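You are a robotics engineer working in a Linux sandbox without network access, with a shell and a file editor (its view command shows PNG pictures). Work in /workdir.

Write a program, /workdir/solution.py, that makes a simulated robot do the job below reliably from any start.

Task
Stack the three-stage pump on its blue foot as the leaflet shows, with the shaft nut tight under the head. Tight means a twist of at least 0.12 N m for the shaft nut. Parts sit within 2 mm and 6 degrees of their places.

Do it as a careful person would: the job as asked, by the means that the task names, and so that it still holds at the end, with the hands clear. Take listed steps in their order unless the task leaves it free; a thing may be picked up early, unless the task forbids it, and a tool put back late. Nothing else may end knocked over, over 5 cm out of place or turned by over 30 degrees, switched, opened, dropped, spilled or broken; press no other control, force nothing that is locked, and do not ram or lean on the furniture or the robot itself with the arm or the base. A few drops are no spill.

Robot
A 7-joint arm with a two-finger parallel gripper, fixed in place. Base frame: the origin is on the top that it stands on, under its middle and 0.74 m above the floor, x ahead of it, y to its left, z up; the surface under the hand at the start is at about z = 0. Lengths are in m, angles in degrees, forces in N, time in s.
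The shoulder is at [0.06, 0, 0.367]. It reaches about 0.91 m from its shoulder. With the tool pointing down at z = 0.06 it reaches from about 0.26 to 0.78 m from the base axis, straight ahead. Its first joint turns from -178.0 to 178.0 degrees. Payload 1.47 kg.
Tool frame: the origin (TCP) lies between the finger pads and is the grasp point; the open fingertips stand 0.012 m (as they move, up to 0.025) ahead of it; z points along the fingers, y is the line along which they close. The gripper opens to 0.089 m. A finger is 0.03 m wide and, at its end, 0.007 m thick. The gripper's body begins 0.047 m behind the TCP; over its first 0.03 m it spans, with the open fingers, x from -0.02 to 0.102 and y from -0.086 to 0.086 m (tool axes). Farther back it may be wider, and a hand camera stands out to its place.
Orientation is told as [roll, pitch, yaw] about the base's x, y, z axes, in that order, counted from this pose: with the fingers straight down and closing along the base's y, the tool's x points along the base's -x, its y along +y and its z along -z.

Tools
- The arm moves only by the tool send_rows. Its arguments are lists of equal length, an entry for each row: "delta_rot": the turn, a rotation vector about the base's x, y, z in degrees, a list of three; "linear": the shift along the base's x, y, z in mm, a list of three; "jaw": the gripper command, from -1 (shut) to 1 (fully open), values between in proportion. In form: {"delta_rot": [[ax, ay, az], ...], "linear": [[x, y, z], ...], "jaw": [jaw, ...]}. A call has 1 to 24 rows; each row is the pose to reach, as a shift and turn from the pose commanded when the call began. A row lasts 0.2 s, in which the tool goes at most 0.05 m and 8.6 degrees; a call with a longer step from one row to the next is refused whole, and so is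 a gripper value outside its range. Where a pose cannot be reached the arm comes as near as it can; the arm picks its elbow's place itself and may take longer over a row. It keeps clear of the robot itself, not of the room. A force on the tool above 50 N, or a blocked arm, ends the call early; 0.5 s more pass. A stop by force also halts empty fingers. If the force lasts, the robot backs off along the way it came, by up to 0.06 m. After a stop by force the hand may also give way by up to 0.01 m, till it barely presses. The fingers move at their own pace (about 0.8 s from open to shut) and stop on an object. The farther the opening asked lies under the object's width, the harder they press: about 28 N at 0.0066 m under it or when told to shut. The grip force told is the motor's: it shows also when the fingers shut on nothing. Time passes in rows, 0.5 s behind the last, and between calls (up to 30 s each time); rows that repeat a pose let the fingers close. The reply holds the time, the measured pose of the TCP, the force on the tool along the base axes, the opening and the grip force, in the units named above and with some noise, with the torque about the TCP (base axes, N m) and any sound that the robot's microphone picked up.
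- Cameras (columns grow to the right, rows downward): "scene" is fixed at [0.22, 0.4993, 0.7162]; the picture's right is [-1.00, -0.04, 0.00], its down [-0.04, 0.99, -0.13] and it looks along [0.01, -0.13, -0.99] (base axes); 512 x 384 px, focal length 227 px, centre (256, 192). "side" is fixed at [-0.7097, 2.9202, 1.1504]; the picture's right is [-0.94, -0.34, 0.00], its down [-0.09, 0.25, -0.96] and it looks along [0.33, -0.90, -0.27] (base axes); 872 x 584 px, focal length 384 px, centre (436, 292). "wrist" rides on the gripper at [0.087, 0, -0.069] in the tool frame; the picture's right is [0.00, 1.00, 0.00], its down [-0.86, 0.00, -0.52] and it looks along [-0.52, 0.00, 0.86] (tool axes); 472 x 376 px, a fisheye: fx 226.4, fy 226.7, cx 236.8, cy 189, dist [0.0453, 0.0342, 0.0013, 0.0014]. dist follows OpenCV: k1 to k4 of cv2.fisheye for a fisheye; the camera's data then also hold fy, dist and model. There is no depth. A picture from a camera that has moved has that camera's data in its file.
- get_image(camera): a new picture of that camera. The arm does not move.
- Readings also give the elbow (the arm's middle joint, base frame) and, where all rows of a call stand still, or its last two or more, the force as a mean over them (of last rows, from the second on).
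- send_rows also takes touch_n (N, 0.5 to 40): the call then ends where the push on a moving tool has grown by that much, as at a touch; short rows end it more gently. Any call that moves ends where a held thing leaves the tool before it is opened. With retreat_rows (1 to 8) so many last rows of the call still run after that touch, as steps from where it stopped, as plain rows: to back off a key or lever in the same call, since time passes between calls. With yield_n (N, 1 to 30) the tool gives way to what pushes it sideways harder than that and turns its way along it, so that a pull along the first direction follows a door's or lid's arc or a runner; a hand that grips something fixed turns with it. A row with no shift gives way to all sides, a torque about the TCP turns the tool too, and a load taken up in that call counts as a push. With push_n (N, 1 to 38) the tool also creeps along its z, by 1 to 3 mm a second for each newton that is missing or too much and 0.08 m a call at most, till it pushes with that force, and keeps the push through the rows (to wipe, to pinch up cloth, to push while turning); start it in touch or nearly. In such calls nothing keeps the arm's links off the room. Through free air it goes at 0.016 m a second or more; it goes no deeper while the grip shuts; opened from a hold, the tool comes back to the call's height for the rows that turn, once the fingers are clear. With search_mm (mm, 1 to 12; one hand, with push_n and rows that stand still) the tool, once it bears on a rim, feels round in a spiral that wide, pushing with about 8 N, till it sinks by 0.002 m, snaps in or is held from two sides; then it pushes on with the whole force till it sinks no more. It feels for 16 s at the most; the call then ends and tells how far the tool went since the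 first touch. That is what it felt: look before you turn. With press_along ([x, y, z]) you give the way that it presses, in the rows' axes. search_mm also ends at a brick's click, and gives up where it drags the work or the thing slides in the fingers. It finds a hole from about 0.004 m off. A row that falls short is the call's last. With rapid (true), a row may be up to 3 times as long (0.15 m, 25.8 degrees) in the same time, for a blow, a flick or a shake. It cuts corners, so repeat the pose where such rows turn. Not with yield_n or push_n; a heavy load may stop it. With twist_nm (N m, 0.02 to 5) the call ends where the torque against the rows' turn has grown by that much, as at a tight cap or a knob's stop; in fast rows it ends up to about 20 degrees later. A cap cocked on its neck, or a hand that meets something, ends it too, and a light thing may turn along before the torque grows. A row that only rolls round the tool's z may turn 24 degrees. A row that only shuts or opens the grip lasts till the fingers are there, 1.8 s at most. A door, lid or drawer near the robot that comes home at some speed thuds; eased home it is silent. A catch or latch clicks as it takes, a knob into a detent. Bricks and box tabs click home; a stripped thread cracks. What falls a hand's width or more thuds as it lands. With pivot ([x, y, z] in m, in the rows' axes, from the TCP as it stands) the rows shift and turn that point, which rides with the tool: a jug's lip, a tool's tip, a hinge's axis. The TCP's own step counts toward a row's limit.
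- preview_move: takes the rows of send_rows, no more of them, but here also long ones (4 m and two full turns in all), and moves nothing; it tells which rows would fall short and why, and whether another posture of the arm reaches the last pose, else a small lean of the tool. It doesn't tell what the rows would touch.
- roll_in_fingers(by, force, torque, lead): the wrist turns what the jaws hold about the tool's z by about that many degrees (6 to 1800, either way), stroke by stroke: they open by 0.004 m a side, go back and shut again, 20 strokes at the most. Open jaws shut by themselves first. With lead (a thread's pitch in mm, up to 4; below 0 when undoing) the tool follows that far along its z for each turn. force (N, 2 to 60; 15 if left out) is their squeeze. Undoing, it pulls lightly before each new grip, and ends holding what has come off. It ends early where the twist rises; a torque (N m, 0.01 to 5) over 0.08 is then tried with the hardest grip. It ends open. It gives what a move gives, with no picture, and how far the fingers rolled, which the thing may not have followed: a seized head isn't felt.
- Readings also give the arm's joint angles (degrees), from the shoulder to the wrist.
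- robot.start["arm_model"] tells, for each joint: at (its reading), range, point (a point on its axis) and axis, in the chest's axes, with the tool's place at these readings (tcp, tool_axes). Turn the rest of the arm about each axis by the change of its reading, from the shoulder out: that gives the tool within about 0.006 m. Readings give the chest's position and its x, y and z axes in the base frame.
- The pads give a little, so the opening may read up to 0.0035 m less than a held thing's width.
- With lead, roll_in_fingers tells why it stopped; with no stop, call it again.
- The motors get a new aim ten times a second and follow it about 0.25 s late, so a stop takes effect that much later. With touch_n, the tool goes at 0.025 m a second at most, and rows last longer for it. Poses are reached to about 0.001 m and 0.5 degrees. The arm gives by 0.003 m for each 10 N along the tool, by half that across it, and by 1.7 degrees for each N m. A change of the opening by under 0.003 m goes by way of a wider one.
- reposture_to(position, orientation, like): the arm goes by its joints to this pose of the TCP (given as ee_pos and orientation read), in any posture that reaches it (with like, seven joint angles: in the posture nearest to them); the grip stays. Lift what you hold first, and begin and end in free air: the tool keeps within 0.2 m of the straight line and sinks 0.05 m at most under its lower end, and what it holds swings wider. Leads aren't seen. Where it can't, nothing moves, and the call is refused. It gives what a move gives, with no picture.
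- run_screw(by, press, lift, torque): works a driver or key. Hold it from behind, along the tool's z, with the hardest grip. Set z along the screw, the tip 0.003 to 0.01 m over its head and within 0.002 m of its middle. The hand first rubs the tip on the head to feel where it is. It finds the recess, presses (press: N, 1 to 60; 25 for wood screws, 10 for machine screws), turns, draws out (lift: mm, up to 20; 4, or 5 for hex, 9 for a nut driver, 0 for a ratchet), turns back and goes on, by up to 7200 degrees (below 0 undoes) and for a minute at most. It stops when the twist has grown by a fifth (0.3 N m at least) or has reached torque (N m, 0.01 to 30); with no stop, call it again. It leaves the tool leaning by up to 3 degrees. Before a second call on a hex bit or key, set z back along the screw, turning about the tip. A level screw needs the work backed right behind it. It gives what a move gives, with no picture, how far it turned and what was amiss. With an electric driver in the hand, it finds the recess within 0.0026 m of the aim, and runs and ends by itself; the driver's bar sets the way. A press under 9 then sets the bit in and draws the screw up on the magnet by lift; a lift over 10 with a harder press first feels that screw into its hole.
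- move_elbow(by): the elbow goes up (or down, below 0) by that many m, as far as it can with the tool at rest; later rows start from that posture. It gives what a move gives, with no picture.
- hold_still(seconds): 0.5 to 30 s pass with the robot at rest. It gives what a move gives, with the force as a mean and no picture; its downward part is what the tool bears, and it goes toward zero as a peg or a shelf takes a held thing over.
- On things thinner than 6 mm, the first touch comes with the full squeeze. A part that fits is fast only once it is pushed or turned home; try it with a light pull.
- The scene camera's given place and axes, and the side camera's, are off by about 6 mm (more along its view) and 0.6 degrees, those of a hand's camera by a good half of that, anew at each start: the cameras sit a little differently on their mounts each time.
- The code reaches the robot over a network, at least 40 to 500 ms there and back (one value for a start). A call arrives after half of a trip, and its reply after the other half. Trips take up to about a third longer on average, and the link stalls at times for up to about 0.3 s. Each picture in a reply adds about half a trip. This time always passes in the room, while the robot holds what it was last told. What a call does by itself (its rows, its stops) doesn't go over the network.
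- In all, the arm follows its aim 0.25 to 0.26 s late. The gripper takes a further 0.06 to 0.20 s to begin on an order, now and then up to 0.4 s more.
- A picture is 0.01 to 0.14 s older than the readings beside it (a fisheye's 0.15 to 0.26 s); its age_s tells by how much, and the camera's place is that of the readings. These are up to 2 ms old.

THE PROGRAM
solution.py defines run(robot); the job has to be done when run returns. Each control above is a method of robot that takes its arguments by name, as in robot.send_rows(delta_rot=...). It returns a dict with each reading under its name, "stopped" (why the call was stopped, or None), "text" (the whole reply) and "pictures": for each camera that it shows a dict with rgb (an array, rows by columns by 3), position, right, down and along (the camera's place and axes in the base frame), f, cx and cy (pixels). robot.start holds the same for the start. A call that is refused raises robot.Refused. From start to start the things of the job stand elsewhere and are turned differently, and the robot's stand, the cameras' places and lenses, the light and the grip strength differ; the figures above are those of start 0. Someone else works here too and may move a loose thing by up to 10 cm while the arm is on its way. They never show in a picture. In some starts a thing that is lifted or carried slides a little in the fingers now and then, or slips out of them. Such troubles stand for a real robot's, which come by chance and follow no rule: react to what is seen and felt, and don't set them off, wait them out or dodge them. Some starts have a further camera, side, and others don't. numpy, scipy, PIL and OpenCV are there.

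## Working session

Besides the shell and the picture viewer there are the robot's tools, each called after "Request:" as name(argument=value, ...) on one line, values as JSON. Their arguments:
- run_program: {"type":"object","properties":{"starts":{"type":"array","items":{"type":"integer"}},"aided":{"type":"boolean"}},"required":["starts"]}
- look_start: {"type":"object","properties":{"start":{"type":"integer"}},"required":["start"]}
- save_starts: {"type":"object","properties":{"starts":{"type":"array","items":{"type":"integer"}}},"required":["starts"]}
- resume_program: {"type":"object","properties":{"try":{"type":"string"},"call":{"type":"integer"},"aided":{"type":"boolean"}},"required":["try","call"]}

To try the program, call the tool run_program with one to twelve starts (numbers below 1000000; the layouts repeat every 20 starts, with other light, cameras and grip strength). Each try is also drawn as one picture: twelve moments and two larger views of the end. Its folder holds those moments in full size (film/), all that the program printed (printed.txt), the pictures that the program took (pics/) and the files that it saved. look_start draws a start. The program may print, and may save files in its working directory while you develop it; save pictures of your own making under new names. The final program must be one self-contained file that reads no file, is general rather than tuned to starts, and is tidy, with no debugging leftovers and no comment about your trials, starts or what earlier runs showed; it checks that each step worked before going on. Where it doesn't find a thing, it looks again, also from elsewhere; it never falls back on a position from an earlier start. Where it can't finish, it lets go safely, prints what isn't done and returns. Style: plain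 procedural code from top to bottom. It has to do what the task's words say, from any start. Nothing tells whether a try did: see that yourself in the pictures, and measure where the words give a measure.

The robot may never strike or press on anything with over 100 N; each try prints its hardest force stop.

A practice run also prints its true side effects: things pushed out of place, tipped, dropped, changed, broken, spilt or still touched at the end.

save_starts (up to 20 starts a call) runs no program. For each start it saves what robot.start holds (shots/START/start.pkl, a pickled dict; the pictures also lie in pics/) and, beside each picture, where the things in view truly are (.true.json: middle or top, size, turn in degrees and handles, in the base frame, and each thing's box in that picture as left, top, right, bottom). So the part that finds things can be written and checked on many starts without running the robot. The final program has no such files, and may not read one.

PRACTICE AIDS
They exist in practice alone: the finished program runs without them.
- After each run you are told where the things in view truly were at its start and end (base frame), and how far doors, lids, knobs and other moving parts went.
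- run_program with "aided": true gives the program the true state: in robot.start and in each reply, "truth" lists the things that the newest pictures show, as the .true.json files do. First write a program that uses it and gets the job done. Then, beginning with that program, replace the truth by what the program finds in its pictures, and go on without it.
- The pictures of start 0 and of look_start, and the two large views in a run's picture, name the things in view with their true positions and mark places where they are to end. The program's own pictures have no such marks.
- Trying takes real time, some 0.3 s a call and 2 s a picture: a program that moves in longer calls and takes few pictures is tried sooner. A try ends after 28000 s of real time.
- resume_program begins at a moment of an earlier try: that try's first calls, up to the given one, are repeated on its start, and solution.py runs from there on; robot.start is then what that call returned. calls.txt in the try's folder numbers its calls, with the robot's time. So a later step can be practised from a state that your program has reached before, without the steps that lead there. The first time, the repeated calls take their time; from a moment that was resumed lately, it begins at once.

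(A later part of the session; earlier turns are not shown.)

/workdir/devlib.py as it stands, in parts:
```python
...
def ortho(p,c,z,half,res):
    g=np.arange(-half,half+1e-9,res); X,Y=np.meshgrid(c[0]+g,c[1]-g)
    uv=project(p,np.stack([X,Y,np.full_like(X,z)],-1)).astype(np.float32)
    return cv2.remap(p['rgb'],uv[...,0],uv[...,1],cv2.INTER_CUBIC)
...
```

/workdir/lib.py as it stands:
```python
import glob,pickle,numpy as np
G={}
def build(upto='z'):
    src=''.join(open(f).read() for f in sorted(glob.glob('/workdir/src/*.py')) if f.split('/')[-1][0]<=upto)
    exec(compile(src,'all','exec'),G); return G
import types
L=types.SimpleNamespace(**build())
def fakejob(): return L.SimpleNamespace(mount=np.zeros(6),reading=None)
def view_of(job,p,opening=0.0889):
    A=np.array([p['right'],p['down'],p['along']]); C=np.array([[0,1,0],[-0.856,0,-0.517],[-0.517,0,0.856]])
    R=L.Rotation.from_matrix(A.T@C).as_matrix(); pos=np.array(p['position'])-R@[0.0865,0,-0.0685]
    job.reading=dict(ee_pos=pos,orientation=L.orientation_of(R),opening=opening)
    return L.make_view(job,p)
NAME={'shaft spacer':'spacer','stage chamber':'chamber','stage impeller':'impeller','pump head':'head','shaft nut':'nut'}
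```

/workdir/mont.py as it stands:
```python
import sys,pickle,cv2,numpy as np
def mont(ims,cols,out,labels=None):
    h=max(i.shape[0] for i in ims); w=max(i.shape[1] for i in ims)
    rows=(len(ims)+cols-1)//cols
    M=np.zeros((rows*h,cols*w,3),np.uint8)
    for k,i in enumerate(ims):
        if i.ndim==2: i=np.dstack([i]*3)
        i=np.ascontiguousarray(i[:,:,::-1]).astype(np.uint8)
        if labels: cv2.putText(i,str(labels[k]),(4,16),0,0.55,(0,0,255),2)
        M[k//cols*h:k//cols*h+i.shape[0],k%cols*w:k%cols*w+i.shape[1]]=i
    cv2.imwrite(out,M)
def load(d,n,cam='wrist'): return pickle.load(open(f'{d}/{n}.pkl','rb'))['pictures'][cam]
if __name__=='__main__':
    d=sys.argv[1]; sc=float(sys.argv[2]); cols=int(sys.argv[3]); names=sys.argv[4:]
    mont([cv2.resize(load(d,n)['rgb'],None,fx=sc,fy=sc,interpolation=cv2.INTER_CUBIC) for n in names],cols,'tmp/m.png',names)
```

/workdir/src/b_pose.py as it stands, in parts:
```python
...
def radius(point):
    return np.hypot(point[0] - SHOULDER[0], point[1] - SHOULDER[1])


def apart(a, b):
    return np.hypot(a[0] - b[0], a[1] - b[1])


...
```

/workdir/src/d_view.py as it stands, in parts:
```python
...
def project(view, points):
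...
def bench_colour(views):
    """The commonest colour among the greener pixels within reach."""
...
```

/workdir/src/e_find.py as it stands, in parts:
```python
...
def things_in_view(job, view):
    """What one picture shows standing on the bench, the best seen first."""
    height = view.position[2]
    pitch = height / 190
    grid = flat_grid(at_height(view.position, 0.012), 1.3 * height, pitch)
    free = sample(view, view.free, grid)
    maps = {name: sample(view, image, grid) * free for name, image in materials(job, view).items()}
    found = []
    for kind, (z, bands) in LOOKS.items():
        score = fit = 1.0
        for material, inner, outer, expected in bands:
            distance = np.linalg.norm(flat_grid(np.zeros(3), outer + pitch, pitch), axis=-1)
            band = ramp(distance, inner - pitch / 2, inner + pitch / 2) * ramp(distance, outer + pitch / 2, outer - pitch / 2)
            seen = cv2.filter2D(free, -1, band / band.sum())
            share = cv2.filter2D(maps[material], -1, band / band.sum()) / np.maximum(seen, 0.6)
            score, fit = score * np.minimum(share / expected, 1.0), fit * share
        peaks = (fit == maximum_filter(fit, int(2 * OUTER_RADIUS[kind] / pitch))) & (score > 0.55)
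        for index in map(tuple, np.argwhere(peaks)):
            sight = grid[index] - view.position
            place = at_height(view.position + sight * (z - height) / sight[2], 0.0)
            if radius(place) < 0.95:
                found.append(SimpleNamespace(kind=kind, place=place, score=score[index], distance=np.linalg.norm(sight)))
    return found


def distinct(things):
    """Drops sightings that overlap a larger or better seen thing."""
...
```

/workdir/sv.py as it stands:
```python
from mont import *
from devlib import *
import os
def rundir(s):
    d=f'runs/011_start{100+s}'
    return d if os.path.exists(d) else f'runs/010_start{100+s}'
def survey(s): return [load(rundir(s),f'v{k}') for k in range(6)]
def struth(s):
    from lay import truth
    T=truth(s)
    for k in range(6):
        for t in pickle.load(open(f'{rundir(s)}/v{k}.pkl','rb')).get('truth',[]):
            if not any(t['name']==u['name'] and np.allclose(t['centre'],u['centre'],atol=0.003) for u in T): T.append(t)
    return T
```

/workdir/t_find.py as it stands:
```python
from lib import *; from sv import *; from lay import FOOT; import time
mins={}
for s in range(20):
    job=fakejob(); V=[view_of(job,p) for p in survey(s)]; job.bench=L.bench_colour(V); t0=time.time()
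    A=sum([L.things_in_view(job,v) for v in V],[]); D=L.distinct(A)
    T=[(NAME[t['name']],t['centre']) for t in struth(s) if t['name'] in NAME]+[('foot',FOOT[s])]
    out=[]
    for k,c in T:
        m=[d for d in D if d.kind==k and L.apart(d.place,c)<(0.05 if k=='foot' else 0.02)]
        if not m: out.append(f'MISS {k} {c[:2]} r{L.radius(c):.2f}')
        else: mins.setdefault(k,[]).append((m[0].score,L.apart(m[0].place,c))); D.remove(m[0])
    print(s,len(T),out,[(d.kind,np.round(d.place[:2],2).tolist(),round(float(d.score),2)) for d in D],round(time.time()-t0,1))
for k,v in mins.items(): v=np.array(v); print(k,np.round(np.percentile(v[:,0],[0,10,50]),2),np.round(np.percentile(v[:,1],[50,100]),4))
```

```bash
cd /workdir; sed -i 's/D.remove(m\[0\])/D=[d for d in D if d is not m[0]]/' t_find.py; python3 t_find.py
```

```text
0 12 ['MISS head [0.192, 0.127] r0.18'] [('chamber', [0.58, 0.12], 0.62), ('chamber', [0.66, 0.09], 0.72), ('chamber', [-0.16, 0.33], 0.6), ('chamber', [0.56, 0.32], 0.69), ('chamber', [0.58, 0.46], 0.63), ('chamber', [-0.15, 0.63], 0.61), ('chamber', [-0.15, 0.54], 0.56), ('nut', [0.38, 0.32], 1.0), ('nut', [0.27, 0.21], 0.85), ('spacer', [0.43, 0.55], 0.93), ('nut', [-0.14, 0.22], 0.85), ('spacer', [0.1, 0.36], 0.79), ('spacer', [0.48, 0.53], 0.88), ('nut', [0.14, 0.44], 0.81), ('nut', [-0.14, 0.26], 0.77), ('nut', [0.27, 0.32], 0.74), ('nut', [0.38, 0.21], 0.73), ('nut', [-0.14, 0.29], 0.63), ('nut', [0.72, 0.08], 0.63), ('nut', [0.55, 0.59], 0.69), ('nut', [0.6, 0.08], 0.67), ('nut', [0.52, 0.28], 0.65), ('nut', [0.45, 0.64], 0.61), ('nut', [0.54, 0.18], 0.57), ('nut', [0.32, 0.46], 0.57), ('nut', [0.51, 0.63], 0.59), ('spacer', [0.46, 0.53], 0.57), ('nut', [0.49, 0.64], 0.59), ('nut', [0.35, 0.36], 0.59), ('nut', [0.53, 0.62], 0.62), ('nut',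 [0.43, 0.61], 0.61), ('nut', [0.52, 0.54], 0.6), ('nut', [0.37, 0.43], 0.56), ('nut', [0.52, 0.61], 0.55), ('nut', [0.26, 0.46], 0.57), ('nut', [0.31, 0.48], 0.56), ('nut', [0.29, 0.47], 0.56), ('spacer', [0.75, 0.05], 0.6), ('nut', [0.72, -0.02], 0.59), ('nut', [0.09, -0.94], 0.56), ('nut', [-0.16, -0.9], 0.56)] 2.4
1 12 ['MISS head [0.219, 0.03] r0.16'] [('chamber', [0.03, -0.63], 0.58), ('chamber', [0.75, -0.02], 0.65), ('chamber', [0.74, 0.1], 0.64), ('chamber', [0.75, -0.18], 0.62), ('nut', [-0.14, 0.29], 1.0), ('nut', [-0.16, 0.34], 0.85), ('nut', [0.33, -0.31], 0.84), ('nut', [-0.08, 0.25], 0.81), ('nut', [-0.01, 0.25], 0.79), ('nut', [0.06, 0.25], 0.79), ('nut', [0.04, -0.32], 0.78), ('nut', [0.33, -0.42], 0.73), ('nut', [0.22, -0.42], 0.7), ('nut', [0.22, -0.31], 0.7), ('nut', [0.73, -0.23], 0.77), ('nut', [0.22, -0.82], 0.66), ('nut', [0.04, -0.29], 0.63), ('nut', [-0.28, 0.34], 0.61), ('spacer', [0.34, -0.58], 0.62), ('nut', [-0.11, 0.29], 0.59), ('nut', [0.11, -0.6], 0.66), ('nut', [0.32, -0.7], 0.63), ('nut', [0.05, -0.5], 0.63), ('spacer', [0.27, 0.28], 0.56), ('spacer', [0.37, -0.59], 0.59), ('nut', [0.3, -0.69], 0.62), ('spacer', [0.23, 0.28], 0.56), ('spacer', [0.16, 0.28], 0.55), ('spacer', [0.2, -0.52], 0.58), ('nut', [0.73, -0.3], 0.59), ('nut', [0.18, -0.83], 0.57), ('nut', [0.35, -0.7], 0.58), ('nut', [0.13, -0.62], 0.59), ('spacer', [0.22, -0.72], 0.59), ('nut', [0.73, -0.58], 0.57), ('nut', [0.73, -0.4], 0.57), ('nut', [0.16, -0.61], 0.57), ('nut', [0.73, -0.46], 0.56), ('nut', [0.73, -0.63], 0.55), ('nut', [-0.62, 0.31], 0.56), ('nut', [0.08, 0.83], 0.55)] 2.1
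2 12 [] [('chamber', [0.56, 0.27], 1.0), ('chamber', [0.33, -0.54], 0.68), ('chamber', [0.06, -0.3], 0.59), ('impeller', [0.51, 0.74], 0.59), ('impeller', [0.33, 0.64], 0.61), ('chamber', [0.72, 0.09], 0.6), ('nut', [0.59, -0.2], 1.0), ('nut', [0.41, 0.3], 0.88), ('nut', [0.52, 0.06], 0.78), ('nut', [0.54, 0.0], 0.73), ('nut', [0.46, -0.07], 0.73), ('nut', [0.62, -0.07], 0.74), ('nut', [0.47, 0.19], 0.77), ('nut', [0.54, -0.15], 0.68), ('nut', [0.47, 0.16], 0.67), ('nut', [0.5, 0.17], 0.66), ('nut', [0.8, -0.03], 0.69), ('nut', [0.65, 0.06], 0.74), ('nut', [0.55, 0.07], 0.7), ('nut', [0.53, 0.15], 0.64), ('nut', [0.78, 0.45], 0.68), ('nut', [0.57, 0.7], 0.69), ('nut', [0.74, 0.04], 0.69), ('nut', [0.52, 0.18], 0.63), ('nut', [0.48, 0.23], 0.58), ('nut', [0.57, -0.02], 0.56), ('nut', [0.38, -0.56], 0.56), ('nut', [0.77, -0.01], 0.59), ('nut', [0.6, 0.63], 0.6), ('nut', [0.29, -0.47], 0.55)] 2.1
3 12 [] [('chamber', [0.32, 0.57], 0.66), ('impeller', [-0.21, 0.54], 0.76), ('impeller', [-0.21, 0.62], 0.77), ('chamber', [0.8, -0.16], 0.63), ('impeller', [-0.16, 0.88], 0.57), ('chamber', [0.53, -0.15], 0.56), ('nut', [0.52, 0.3], 1.0), ('nut', [0.33, 0.35], 0.9), ('nut', [0.31, 0.37], 0.88), ('nut', [0.32, -0.14], 0.8), ('nut', [0.47, -0.14], 0.78), ('nut', [0.49, 0.27], 0.75), ('nut', [0.37, 0.27], 0.73), ('nut', [0.27, 0.4], 0.8), ('nut', [0.37, 0.38], 0.72), ('nut', [0.48, 0.38], 0.71), ('spacer', [0.3, 0.3], 0.68), ('nut', [0.03, 0.28], 0.65), ('nut', [0.89, -0.13], 0.76), ('nut', [0.3, -0.14], 0.64), ('nut', [0.28, 0.16], 0.63), ('nut', [0.13, 0.27], 0.6), ('nut', [0.41, 0.42], 0.63), ('nut', [0.69, 0.52], 0.62), ('spacer', [0.35, 0.1], 0.58), ('nut', [0.11, 0.25], 0.56), ('nut', [0.29, 0.71], 0.61), ('nut', [0.66, -0.13], 0.55), ('nut', [0.72, 0.63], 0.56)] 2.1
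4 12 [] [('chamber', [0.31, 0.52], 0.66), ('chamber', [0.3, 0.63], 0.65), ('chamber', [0.84, -0.14], 0.65), ('impeller', [-0.16, 0.89], 0.56), ('impeller', [-0.21, 0.53], 0.6), ('impeller', [-0.21, 0.63], 0.59), ('nut', [0.42, 0.43], 1.0), ('nut', [0.47, -0.13], 0.77), ('spacer', [-0.13, 0.18], 0.79), ('nut', [0.49, 0.39], 0.76), ('spacer', [0.31, 0.31], 0.75), ('nut', [0.38, 0.27], 0.74), ('nut', [0.38, 0.39], 0.74), ('nut', [0.32, -0.13], 0.76), ('nut', [0.49, 0.27], 0.72), ('nut', [0.33, 0.35], 0.77), ('nut', [0.93, -0.12], 0.86), ('nut', [0.27, 0.42], 0.77), ('nut', [0.33, 0.11], 0.66), ('nut', [0.26, -0.16], 0.63), ('nut', [0.35, 0.07], 0.63), ('nut', [0.3, -0.13], 0.63), ('nut', [0.02, 0.46], 0.66), ('nut', [0.69, 0.51], 0.64), ('nut', [0.29, 0.41], 0.65), ('nut', [0.49, -0.12], 0.63), ('nut', [0.45, -0.22], 0.6), ('nut', [0.33, 0.14], 0.57), ('nut', [0.62, 0.5], 0.61), ('spacer', [-0.05, 0.74], 0.59), ('nut', [0.25, 0.64], 0.59), ('nut', [0.73, 0.64], 0.57)] 2.1
5 12 [] [('chamber', [0.22, 0.58], 0.66), ('impeller', [-0.17, 0.9], 0.62), ('chamber', [0.87, -0.14], 0.66), ('foot', [0.05, 0.78], 0.6), ('nut', [0.52, 0.31], 1.0), ('nut', [0.43, 0.42], 1.0), ('nut', [0.57, 0.32], 1.0), ('nut', [0.33, -0.13], 0.82), ('nut', [0.46, -0.13], 0.81), ('nut', [0.38, 0.28], 0.74), ('nut', [0.38, 0.39], 0.74), ('nut', [0.49, 0.28], 0.74), ('spacer', [-0.11, 0.18], 0.75), ('nut', [0.49, 0.39], 0.72), ('spacer', [0.4, 0.13], 0.72), ('nut', [0.18, 0.56], 0.72), ('nut', [0.95, -0.12], 0.79), ('nut', [0.6, 0.56], 0.69), ('nut', [0.44, -0.13], 0.59), ('nut', [0.52, 0.56], 0.6), ('nut', [0.29, -0.13], 0.57), ('nut', [0.19, 0.26], 0.55), ('nut', [0.8, -0.13], 0.57), ('nut', [0.54, 0.56], 0.58), ('nut', [0.65, -0.12], 0.55), ('spacer', [-0.27, 0.85], 0.58), ('nut', [0.83, -0.12], 0.56),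 ('nut', [0.16, 0.64], 0.56)] 2.1
6 12 [] [('chamber', [0.56, 0.3], 1.0), ('chamber', [0.27, -0.55], 1.0), ('chamber', [0.08, -0.39], 0.62), ('chamber', [0.5, -0.79], 0.68), ('foot', [1.01, 0.04], 0.67), ('chamber', [0.75, -0.02], 0.66), ('impeller', [0.27, 0.64], 0.62), ('impeller', [0.44, 0.75], 0.56), ('chamber', [0.71, 0.06], 0.59), ('nut', [0.4, -0.28], 0.97), ('nut', [0.51, -0.19], 1.0), ('nut', [0.06, -0.33], 0.79), ('nut', [0.49, 0.25], 0.75), ('nut', [0.48, 0.01], 0.74), ('nut', [0.56, -0.08], 0.75), ('nut', [0.01, -0.28], 0.76), ('nut', [0.03, -0.3], 0.75), ('nut', [0.48, -0.16], 0.72), ('nut', [0.4, -0.07], 0.72), ('spacer', [-0.12, 0.18], 0.74), ('spacer', [-0.14, 0.22], 0.7), ('nut', [0.54, -0.81], 0.79), ('nut', [0.79, 0.38], 0.68), ('nut', [0.53, 0.03], 0.59), ('spacer', [0.03, 0.38], 0.55), ('nut', [0.59, 0.06], 0.56), ('nut', [0.58, 0.04], 0.56), ('spacer', [0.34, 0.78], 0.6), ('nut', [0.6, 0.07], 0.57), ('nut', [0.39, -0.65], 0.55)] 2.1
7 12 [] [('chamber', [0.06, -0.61], 0.59), ('chamber', [0.74, 0.0], 0.67), ('chamber', [0.46, 0.19], 0.56), ('chamber', [0.73, 0.12], 0.64), ('chamber', [0.75, -0.2], 0.61), ('chamber', [0.52, 0.81], 0.6), ('chamber', [0.06, -0.52], 0.57), ('nut', [0.2, -0.53], 1.0), ('nut', [0.02, 0.33], 0.82), ('nut', [0.22, -0.41], 0.75), ('nut', [0.33, -0.41], 0.75), ('nut', [0.22, -0.52], 0.75), ('nut', [0.33, -0.52], 0.75), ('nut', [0.0, 0.27], 0.79), ('nut', [0.06, -0.34], 0.77), ('nut', [0.4, 0.17], 0.75), ('nut', [0.36, 0.17], 0.75), ('nut', [-0.14, 0.31], 0.73), ('spacer', [0.18, -0.58], 0.79), ('nut', [-0.14, 0.22], 0.73), ('nut', [0.33, 0.17], 0.67), ('nut', [0.17, 0.58], 0.77), ('nut', [0.19, -0.69], 0.67), ('nut', [0.06, -0.28], 0.65), ('nut', [0.22, -0.84], 0.68), ('nut', [0.36, -0.67], 0.68), ('nut', [0.13, -0.67], 0.62),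 ('nut', [0.34, -0.5], 0.7), ('nut', [0.16, -0.69], 0.62), ('nut', [-0.31, 0.3], 0.62), ('spacer', [0.34, -0.44], 0.66), ('nut', [0.15, 0.27], 0.61), ('nut', [0.17, -0.83], 0.63), ('nut', [0.2, 0.54], 0.68), ('nut', [0.19, -0.84], 0.63), ('spacer', [0.21, -0.59], 0.63), ('nut', [0.31, -0.67], 0.64), ('nut', [0.39, -0.65], 0.59), ('nut', [0.14, -0.69], 0.65), ('spacer', [0.23, -0.73], 0.64), ('nut', [-0.11, 0.21], 0.58), ('nut', [0.14, 0.28], 0.58), ('nut', [0.21, 0.52], 0.65), ('nut', [0.22, -0.5], 0.58), ('nut', [0.72, -0.27], 0.64), ('spacer', [0.37, -0.57], 0.57), ('nut', [0.16, -0.8], 0.57), ('nut', [0.72, -0.48], 0.59), ('nut', [0.72, -0.52], 0.59), ('nut', [0.72, -0.45], 0.58), ('nut', [0.72, -0.05], 0.58), ('nut', [-0.62, 0.23], 0.61), ('spacer', [0.66, 0.18], 0.58), ('nut', [0.82, 0.55], 0.59), ('nut', [0.72, 0.05], 0.61), ('nut', [0.72, -0.62], 0.56), ('nut', [0.72, -0.37], 0.55), ('nut', [0.72, -0.31], 0.55), ('nut', [0.46, 0.8], 0.57)] 2.1
8 12 [] [('chamber', [0.34, 0.59], 0.66), ('chamber', [0.85, -0.15], 0.65), ('impeller', [-0.16, 0.9], 0.59), ('chamber', [0.53, -0.15], 0.57), ('nut', [0.52, 0.3], 1.0), ('nut', [0.42, 0.43], 1.0), ('nut', [0.47, -0.14], 0.79), ('nut', [0.38, 0.27], 0.74), ('nut', [0.38, 0.39], 0.74), ('nut', [0.32, -0.14], 0.76), ('nut', [0.49, 0.27], 0.73), ('nut', [0.49, 0.39], 0.74), ('nut', [0.93, -0.13], 0.83), ('spacer', [-0.13, 0.18], 0.71), ('nut', [0.57, 0.26], 0.8), ('nut', [0.3, -0.14], 0.68), ('nut', [0.23, 0.44], 0.64), ('spacer', [0.32, 0.37], 0.62), ('nut', [0.13, 0.5], 0.63), ('nut', [0.27, 0.47], 0.65), ('nut', [0.71, 0.52], 0.66), ('nut', [0.34, 0.38], 0.58), ('nut', [0.12, 0.48], 0.6), ('nut', [0.3, 0.47], 0.57), ('nut', [0.11, 0.45], 0.56), ('nut', [0.76, -0.14], 0.56), ('nut', [0.17, 0.51], 0.56), ('nut', [0.66, 0.53],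 0.59), ('spacer', [-0.05, 0.74], 0.62), ('nut', [0.79, -0.14], 0.55), ('nut', [0.74, 0.63], 0.57)] 2.1
9 12 [] [('chamber', [0.15, 0.66], 0.66), ('chamber', [0.16, 0.56], 0.64), ('foot', [0.49, 0.61], 0.71), ('impeller', [-0.18, 0.91], 0.64), ('chamber', [0.83, -0.15], 0.65), ('chamber', [0.52, -0.15], 0.55), ('nut', [0.52, 0.3], 1.0), ('nut', [0.1, 0.44], 0.98), ('nut', [0.12, 0.44], 0.98), ('nut', [0.41, 0.44], 1.0), ('nut', [0.31, -0.13], 0.83), ('nut', [0.49, 0.28], 0.75), ('nut', [0.49, 0.39], 0.74), ('nut', [0.47, -0.13], 0.74), ('nut', [0.38, 0.28], 0.71), ('nut', [0.38, 0.39], 0.7), ('nut', [0.92, -0.13], 0.83), ('spacer', [-0.14, 0.17], 0.71), ('nut', [0.55, 0.56], 0.66), ('nut', [0.2, 0.21], 0.6), ('nut', [0.48, 0.55], 0.59), ('nut', [0.34, 0.44], 0.58), ('nut', [0.3, 0.48], 0.59), ('nut', [0.78, -0.13], 0.56), ('nut', [0.31, 0.47], 0.57), ('nut', [0.89, -0.13], 0.6), ('nut', [0.27, 0.48], 0.56), ('nut', [0.7, 0.33], 0.58), ('spacer', [-0.29, 0.86], 0.58)] 2.1
10 12 ['MISS chamber [0.253, -0.112] r0.22'] [('chamber', [0.33, -0.52], 1.0), ('chamber', [0.67, 0.09], 0.89), ('chamber', [0.45, 0.38], 0.65), ('chamber', [0.08, -0.32], 0.58), ('impeller', [0.37, 0.88], 0.62), ('chamber', [0.71, -0.52], 0.66), ('chamber', [0.84, -0.41], 0.63), ('foot', [0.95, 0.16], 0.59), ('nut', [0.29, -0.1], 0.85), ('spacer', [0.35, 0.4], 0.88), ('nut', [0.48, 0.07], 0.72), ('nut', [0.41, -0.01], 0.72), ('nut', [0.33, 0.07], 0.74), ('nut', [0.41, 0.15], 0.72), ('spacer', [0.14, 0.45], 0.67), ('nut', [0.39, 0.62], 0.77), ('spacer', [0.44, 0.63], 0.74), ('spacer', [0.34, -0.36], 0.64), ('nut', [0.26, 0.49], 0.71), ('nut', [0.38, 0.5], 0.63), ('spacer', [0.5, -0.14], 0.62), ('spacer', [0.4, 0.42], 0.67), ('nut', [0.36, 0.51], 0.62), ('nut', [0.82, 0.17], 0.7), ('nut', [0.39, 0.48], 0.67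), ('nut', [0.34, 0.51], 0.61), ('spacer', [0.3, -0.14], 0.59), ('nut', [0.3, 0.41], 0.64), ('nut', [0.31, 0.51], 0.65), ('nut', [0.29, 0.48], 0.64), ('spacer', [0.35, 0.35], 0.57), ('nut', [0.26, -0.15], 0.57), ('nut', [0.15, -0.34], 0.56), ('spacer', [0.23, 0.24], 0.56), ('nut', [0.63, 0.13], 0.6), ('nut', [0.37, 0.41], 0.57), ('nut', [0.48, -0.65], 0.55), ('nut', [0.54, 0.7], 0.58), ('nut', [0.75, 0.06], 0.57)] 2.2
11 12 ['MISS spacer [0.235, -0.046] r0.18'] [('chamber', [0.32, -0.52], 1.0), ('chamber', [0.58, 0.23], 0.66), ('chamber', [0.64, 0.31], 0.63), ('chamber', [0.08, -0.32], 0.6), ('chamber', [0.7, 0.07], 0.67), ('head', [0.5, 0.61], 0.57), ('head', [0.68, 0.43], 0.56), ('impeller', [0.48, 0.77], 0.58), ('impeller', [0.28, 0.63], 0.61), ('chamber', [0.54, -0.78], 0.57), ('nut', [0.54, -0.16], 1.0), ('nut', [0.51, 0.04], 0.76), ('nut', [0.52, 0.13], 0.85), ('nut', [0.43, -0.04], 0.75), ('nut', [0.59, -0.04], 0.74), ('nut', [0.44, -0.06], 0.74), ('nut', [0.65, 0.36], 0.75), ('nut', [0.51, -0.12], 0.69), ('nut', [0.49, 0.19], 0.72), ('spacer', [0.33, -0.07], 0.66), ('nut', [0.41, 0.15], 0.65), ('nut', [0.84, -0.05], 0.69), ('nut', [0.79, 0.44], 0.68), ('nut', [0.53, 0.21], 0.65), ('nut', [0.81, -0.02], 0.62), ('nut', [0.77, -0.0], 0.65), ('spacer', [0.38, 0.8], 0.59), ('nut', [0.54, 0.72], 0.62), ('nut', [0.31, -0.48], 0.58), ('nut', [0.79, -0.0], 0.56)] 2.2
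12 12 ['MISS spacer [0.204, 0.164] r0.22'] [('impeller', [-0.21, 0.89], 0.72), ('chamber', [0.24, 0.58], 0.65), ('chamber', [0.8, -0.15], 0.61), ('foot', [0.06, 0.78], 0.6), ('nut', [0.33, 0.43], 1.0), ('nut', [0.44, 0.28], 0.86), ('nut', [1.0, 0.04], 0.86), ('nut', [0.35, -0.13], 0.78), ('nut', [0.44, 0.39], 0.75), ('nut', [0.19, 0.56], 0.76), ('nut', [0.33, 0.39], 0.72), ('nut', [0.33, 0.28], 0.7), ('nut', [0.5, -0.13], 0.71), ('nut', [1.0, 0.01], 0.78), ('nut', [0.85, -0.13], 0.81), ('nut', [0.04, 0.46], 0.69), ('nut', [0.61, 0.54], 0.66), ('nut', [0.54, 0.28], 0.72), ('nut', [0.32, -0.13], 0.63), ('nut', [0.2, 0.52], 0.7), ('nut', [0.2, 0.5], 0.62), ('nut', [1.0, -0.03], 0.66), ('spacer', [0.58, -0.14], 0.57), ('nut', [0.06, 0.41], 0.57), ('nut', [0.18, 0.48], 0.59), ('spacer', [0.54, -0.14], 0.56), ('nut', [0.29, 0.43], 0.59), ('nut', [0.57, 0.54], 0.59), ('nut', [0.07, 0.49], 0.6), ('spacer', [0.64, -0.14], 0.55), ('nut', [0.29, 0.46], 0.58), ('nut', [0.54, 0.54], 0.58), ('nut', [0.25, 0.52], 0.58), ('nut', [0.66, -0.13], 0.56), ('nut', [0.18, 0.62], 0.58), ('spacer', [-0.33, 0.84], 0.56), ('spacer', [-0.04, 0.75], 0.55)] 2.3
13 12 ['MISS chamber [0.289, 0.029] r0.23'] [('chamber', [0.57, -0.26], 0.77), ('chamber', [0.39, 0.5], 0.66), ('chamber', [0.73, -0.26], 0.72), ('chamber', [0.26, -0.27], 0.6), ('head', [0.28, 0.68], 0.57), ('impeller', [-0.12, 0.77], 0.57), ('nut', [0.58, 0.15], 1.0), ('nut', [0.43, 0.18], 0.88), ('nut', [0.3, 0.06], 0.83), ('spacer', [0.29, 0.18], 0.81), ('nut', [0.42, 0.29], 0.75), ('nut', [0.54, 0.29], 0.74), ('nut', [0.54, 0.18], 0.75), ('nut', [0.31, 0.01], 0.7), ('spacer', [-0.15, 0.32], 0.68), ('nut', [0.46, 0.3], 0.68), ('nut', [0.77, 0.44], 0.65), ('nut', [0.38, 0.43], 0.64), ('nut', [0.35, 0.43], 0.61), ('nut', [0.41, 0.41], 0.6),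 ('nut', [0.44, 0.37], 0.57), ('spacer', [-0.23, 0.72], 0.61), ('nut', [0.7, 0.44], 0.56), ('spacer', [-0.15, 0.23], 0.55), ('nut', [0.43, 0.32], 0.55), ('nut', [0.33, 0.42], 0.58), ('nut', [0.46, 0.34], 0.58), ('nut', [0.74, 0.44], 0.58)] 2.3
14 12 ['MISS chamber [0.193, 0.103] r0.17', 'MISS chamber [0.242, -0.046] r0.19'] [('chamber', [0.49, 0.2], 0.65), ('chamber', [0.47, -0.81], 0.69), ('impeller', [0.42, 0.65], 0.59), ('chamber', [0.72, -0.06], 0.55), ('impeller', [0.54, 0.79], 0.62), ('head', [0.54, 0.42], 0.58), ('nut', [0.48, -0.21], 0.88), ('nut', [0.09, -0.42], 0.75), ('nut', [0.39, -0.14], 0.75), ('nut', [0.55, -0.14], 0.74), ('nut', [0.47, -0.06], 0.73), ('nut', [0.41, 0.01], 0.68), ('nut', [0.57, 0.31], 0.68), ('nut', [0.54, 0.3], 0.75), ('nut', [0.09, 0.95], 0.69), ('nut', [0.54, -0.05], 0.62), ('spacer', [0.32, 0.67], 0.55), ('nut', [0.54, 0.53], 0.56), ('nut', [0.79, 0.25], 0.56)] 2.3
15 12 [] [('impeller', [-0.22, 0.89], 0.75), ('chamber', [0.16, 0.57], 0.66), ('chamber', [0.16, 0.67], 0.6), ('foot', [0.49, 0.61], 0.61), ('chamber', [0.78, -0.15], 0.6), ('chamber', [0.55, -0.15], 0.55), ('spacer', [0.5, 0.31], 1.0), ('nut', [0.45, 0.27], 0.91), ('nut', [0.44, 0.39], 0.75), ('nut', [0.33, 0.39], 0.74), ('nut', [0.5, -0.13], 0.75), ('nut', [0.33, 0.28], 0.73), ('nut', [0.34, -0.13], 0.76), ('nut', [0.32, -0.13], 0.74), ('nut', [0.13, 0.71], 0.73), ('nut', [0.55, 0.54], 0.7), ('nut', [1.01, -0.04], 0.75), ('nut', [0.84, -0.13], 0.79), ('nut', [1.01, -0.07], 0.7), ('nut', [0.54, 0.39], 0.72), ('nut', [0.51, 0.53], 0.6), ('nut', [0.2, 0.44], 0.57), ('nut', [0.44, 0.29], 0.57), ('nut', [0.48, 0.53], 0.58), ('spacer', [-0.34, 0.85], 0.55)] 2.3
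16 12 ['MISS chamber [0.774, 0.365] r0.80'] [('chamber', [0.79, 0.37], 1.0), ('chamber', [0.63, 0.02], 0.88), ('chamber', [0.62, -0.12], 0.66), ('chamber', [-0.14, 0.32], 0.62), ('chamber', [0.67, 0.7], 0.59), ('chamber', [-0.03, 0.7], 0.6), ('head', [0.91, -0.24], 0.56), ('nut', [0.9, 0.07], 1.0), ('nut', [0.63, 0.14], 1.0), ('nut', [0.4, -0.31], 0.88), ('spacer', [0.67, 0.12], 0.87), ('nut', [0.56, -0.74], 0.89), ('nut', [0.5, -0.74], 0.89), ('nut', [0.55, -0.71], 0.85), ('nut', [0.42, -0.33], 0.76), ('nut', [0.47, 0.16], 0.75), ('nut', [0.47, 0.28], 0.72), ('nut', [0.51, -0.72], 0.79), ('nut', [0.58, 0.16], 0.74), ('nut', [0.58, 0.27], 0.74), ('nut', [0.53, -0.74], 0.81), ('nut', [0.26, -0.18], 0.72), ('nut', [0.77, 0.06], 0.76), ('nut', [0.74, 0.05], 0.74), ('nut', [0.72, 0.05], 0.7), ('spacer', [0.76, -0.03], 0.77), ('nut', [0.76, 0.11], 0.69), ('nut', [0.44, -0.3], 0.65), ('nut', [0.74, 0.21], 0.66), ('nut', [0.35, 0.02], 0.65), ('nut', [0.88, 0.01], 0.66), ('nut', [0.84, -0.04], 0.65), ('nut', [0.78, 0.14], 0.65), ('nut', [0.86, 0.07], 0.67), ('nut', [0.87, -0.02], 0.64), ('nut', [0.32, 0.02], 0.61), ('nut', [0.83, 0.42], 0.67), ('nut', [0.85, 0.4], 0.65), ('nut', [0.71, -0.04], 0.72), ('nut', [0.87, 0.04], 0.62), ('nut', [0.39, 0.68], 0.61), ('nut', [0.89, -0.01], 0.67), ('nut', [0.15, 0.68], 0.59), ('nut', [0.86, 0.36], 0.63), ('nut', [0.48, 0.68], 0.6), ('nut', [0.23, 0.68], 0.57), ('nut', [0.77, 0.18], 0.6), ('nut', [0.27, 0.69], 0.6), ('nut', [0.1, 0.69], 0.57), ('nut', [0.88, -0.05], 0.64), ('nut', [0.03, 0.69], 0.56), ('nut', [0.57, -0.35], 0.58), ('nut', [0.79, 0.43], 0.61), ('nut', [0.17, 0.69], 0.57), ('nut', [0.54, 0.03], 0.57), ('spacer', [0.68, 0.2], 0.62), ('nut', [0.3, 0.69], 0.55), ('nut', [0.81, -0.05], 0.61), ('nut', [0.84, -0.06], 0.6), ('nut',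 [0.74, 0.1], 0.62), ('nut', [0.84, 0.33], 0.57), ('nut', [0.69, 0.22], 0.59), ('nut', [0.57, -0.75], 0.57), ('nut', [0.62, 0.69], 0.56), ('nut', [0.44, 0.69], 0.56), ('spacer', [0.75, 0.39], 0.56), ('nut', [0.54, 0.69], 0.58), ('nut', [-0.09, 0.51], 0.55)] 2.3
17 12 ['MISS spacer [0.267, 0.012] r0.21'] [('chamber', [0.52, 0.25], 0.66), ('impeller', [0.2, 0.63], 0.78), ('chamber', [0.1, -0.39], 0.63), ('chamber', [0.79, -0.58], 0.63), ('head', [0.35, 0.67], 0.55), ('impeller', [0.39, 0.76], 0.59), ('chamber', [0.6, -0.77], 0.59), ('head', [0.58, 0.44], 0.56), ('chamber', [0.74, -0.01], 0.62), ('head', [0.41, 0.62], 0.58), ('nut', [0.44, 0.04], 0.73), ('nut', [0.36, -0.04], 0.75), ('nut', [0.52, -0.03], 0.7), ('nut', [0.44, -0.12], 0.65), ('nut', [0.31, 0.14], 0.66), ('nut', [0.2, 0.3], 0.65), ('nut', [0.85, -0.5], 0.74), ('nut', [0.54, 0.33], 0.73), ('nut', [0.3, -0.54], 0.73), ('nut', [0.59, 0.37], 0.62), ('nut', [0.07, -0.33], 0.62), ('nut', [0.05, -0.31], 0.6), ('nut', [0.26, 0.28], 0.58), ('nut', [0.79, 0.35], 0.67), ('nut', [0.22, 0.28], 0.56), ('nut', [0.35, 0.06], 0.57), ('nut', [0.54, 0.62], 0.63), ('nut', [0.86, -0.48], 0.59), ('nut', [0.49, -0.73], 0.6), ('nut', [0.29, -0.52], 0.62), ('spacer', [0.28, 0.8], 0.59), ('nut', [0.51, 0.31], 0.58), ('nut', [0.52, -0.77], 0.56), ('nut', [0.51, 0.62], 0.57)] 2.3
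18 12 [] [('chamber', [0.17, 0.52], 0.61), ('chamber', [0.98, -0.0], 0.65), ('chamber', [0.16, 0.62], 0.6), ('head', [-0.18, 0.73], 0.58), ('head', [0.09, 0.73], 0.56), ('impeller', [-0.26, 0.83], 0.59), ('chamber', [0.75, -0.2], 0.62), ('head', [-0.03, 0.73], 0.56), ('foot', [0.49, 0.55], 0.56), ('nut', [0.39, 0.34], 1.0), ('nut', [0.28, 0.22], 0.91), ('nut', [0.23, 0.45], 0.82), ('nut', [0.39, 0.22], 0.75), ('nut', [0.03, 0.47], 0.79), ('nut', [0.28, 0.34], 0.7), ('nut', [0.14, 0.67], 0.71), ('nut', [0.55, 0.51], 0.68), ('nut', [0.79, -0.19], 0.77), ('nut', [0.33, 0.38], 0.64), ('nut', [0.28, 0.25], 0.6), ('nut', [0.34, 0.41], 0.62), ('nut', [0.32, 0.44], 0.58), ('spacer', [-0.35, 0.78], 0.58), ('nut', [0.97, -0.06], 0.6), ('nut', [0.54, -0.19], 0.57)] 2.3
19 12 ['MISS chamber [0.193, -0.103] r0.17'] [('chamber', [0.57, -0.25], 0.63), ('head', [0.78, -0.16], 0.56), ('chamber', [0.68, -0.23], 0.56), ('impeller', [0.87, 0.26], 0.55), ('nut', [0.39, -0.39], 0.75), ('nut', [0.27, -0.28], 0.74), ('nut', [0.38, -0.28], 0.72), ('nut', [0.27, -0.39], 0.68), ('nut', [0.72, -0.21], 0.69), ('nut', [0.55, -0.62], 0.65), ('nut', [-0.14, 0.28], 0.62), ('nut', [0.34, -0.09], 0.59), ('spacer', [0.75, 0.07], 0.7), ('spacer', [0.75, 0.03], 0.69), ('nut', [0.54, -0.55], 0.58), ('spacer', [0.82, 0.34], 0.59), ('nut', [0.88, 0.3], 0.6), ('nut', [0.54, -0.57], 0.56), ('spacer', [0.73, 0.11], 0.62), ('nut', [-0.13, -0.74], 0.55), ('nut', [0.95, 0.3], 0.56), ('nut', [-0.13, -0.78], 0.55), ('nut', [-0.13, -0.85], 0.56)] 2.3
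spacer [0.65 0.98 1.  ] [0.0052 0.0125]
chamber [0.55 1.   1.  ] [0.005  0.0161]
impeller [0.92 1.   1.  ] [0.0054 0.0144]
nut [1. 1. 1.] [0.0047 0.0082]
foot [1. 1. 1.] [0.0076 0.0203]
head [1. 1. 1.] [0.0046 0.0159]
```

```bash
cd /workdir; sed -i 's/(score > 0.55)/(score > 0.85)/; s/found.append(SimpleNamespace(kind=kind, place=place,/found.append(SimpleNamespace(kind=kind, place=place, view=view,/' src/e_find.py; cat > t_find.py <<'E'
from lib import *; from sv import *; from lay import FOOT; import time
mins={}; ims=[];lab=[]
for s in range(20):
    job=fakejob(); V=[view_of(job,p) for p in survey(s)]; job.bench=L.bench_colour(V); t0=time.time()
    A=sum([L.things_in_view(job,v) for v in V],[]); D=L.distinct(A)
    T=[(NAME[t['name']],t['centre']) for t in struth(s) if t['name'] in NAME]+[('foot',FOOT[s])]
    out=[]
    for k,c in T:
        m=[d for d in D if d.kind==k and L.apart(d.place,c)<(0.05 if k=='foot' else 0.025)]
        if not m: out.append(f'{k} r{L.radius(c):.2f}')
        else: mins.setdefault(k,[]).append((m[0].score,L.apart(m[0].place,c))); D=[d for d in D if d is not m[0]]
    print(s,out,len(D),end=' | ')
    for d in D:
        ims.append(cv2.resize(ortho(d.view.lens,d.place,0.012,0.09,0.0015),(150,150))); lab.append(f'{s}{d.kind[:3]}{d.score:.2f}')
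print()
for k,v in mins.items(): v=np.array(v); print(k,np.round(np.percentile(v[:,0],[0,10,50]),2),np.round(np.percentile(v[:,1],[50,100]),4))
if ims: mont(ims[:60],12,'tmp/m.png',lab[:60])
E
python3 t_find.py
```

```text
0 ['head r0.18'] 4 | 1 ['head r0.16'] 2 | 2 ['spacer r0.41'] 3 | 3 [] 3 | 4 [] 2 | 5 [] 3 | 6 [] 4 | 7 [] 1 | 8 [] 2 | 9 [] 4 | 10 ['chamber r0.22'] 4 | 11 ['spacer r0.18'] 3 | 12 ['spacer r0.22'] 3 | 13 ['chamber r0.23'] 2 | 14 ['chamber r0.17', 'chamber r0.19'] 1 | 15 ['chamber r0.24'] 3 | 16 ['spacer r0.44'] 8 | 17 ['spacer r0.21', 'chamber r0.23'] 1 | 18 [] 2 | 19 ['chamber r0.17'] 0 | 
spacer [0.92 1.   1.  ] [0.0052 0.0125]
chamber [0.92 1.   1.  ] [0.0049 0.0213]
impeller [0.92 1.   1.  ] [0.0054 0.0144]
nut [1. 1. 1.] [0.0047 0.0082]
foot [1. 1. 1.] [0.0076 0.0203]
head [1. 1. 1.] [0.0046 0.0159]
```

View /workdir/tmp/m.png

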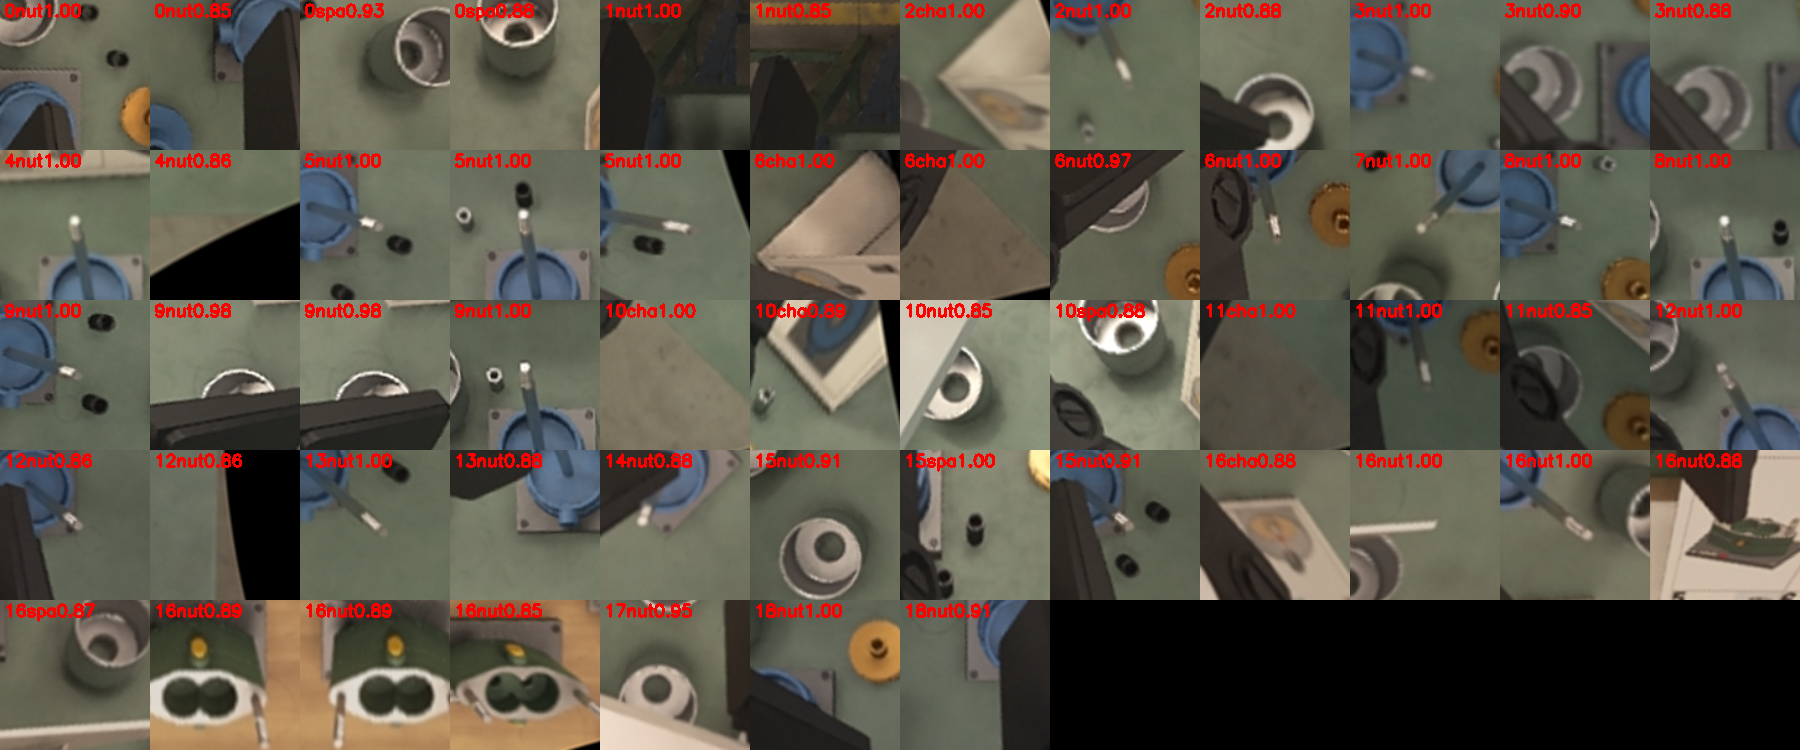

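```bash
cd /workdir; python3 - <<'E'
from sv import *
def draw(p,segs,sc=1.3):
    im=cv2.resize(p['rgb'],None,fx=sc,fy=sc,interpolation=cv2.INTER_CUBIC).copy()
    for pts,col in segs:
        pts=np.array(pts,float); X=np.concatenate([np.linspace(a,b,20) for a,b in zip(pts,np.roll(pts,-1,0))])
        uv=(project(p,X)+0.5)*sc-0.5
        for u in uv: cv2.circle(im,(int(np.clip(u[0],-9,9999)),int(np.clip(u[1],-9,9999))),1,col,-1)
    return im
pl=lambda z:[[-.135,-.13,z],[.137,-.13,z],[.137,.215,z],[-.135,.215,z]]
ims=[]
for s in (8,12,19):
    st=pickle.load(open(f'shots/{s}/start.pkl','rb')); ims.append(draw(st['pictures']['scene'],[(pl(0.1),(255,0,0)),(pl(0.07),(255,255,0))],1.2))
for s,k in ((18,5),(10,3),(16,3)):
    t=[t for t in struth(s) if t['name']=='leaflet' and abs(t['centre'][1]+0.372)>0.01][0]; a=np.radians(t['yaw']); u=np.array([np.cos(a),np.sin(a),0]); v=np.array([-u[1],u[0],0]); c=np.array([*t['centre'][:2],0])
    sh=[c-u*.21-v*.0965,c+u*.21-v*.0965,c+u*.21+v*.04+[0,0,.265],c-u*.21+v*.04+[0,0,.265]]
    ba=[c-u*.21-v*.0965,c+u*.21-v*.0965,c+u*.21+v*.0965,c-u*.21+v*.0965]
    ims.append(draw(survey(s)[k],[(sh,(255,0,0)),(ba,(255,255,0)),(pl(0.1),(255,0,0))]))
mont(ims,3,'tmp/m.png')
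E
```

```text
(no output)
```

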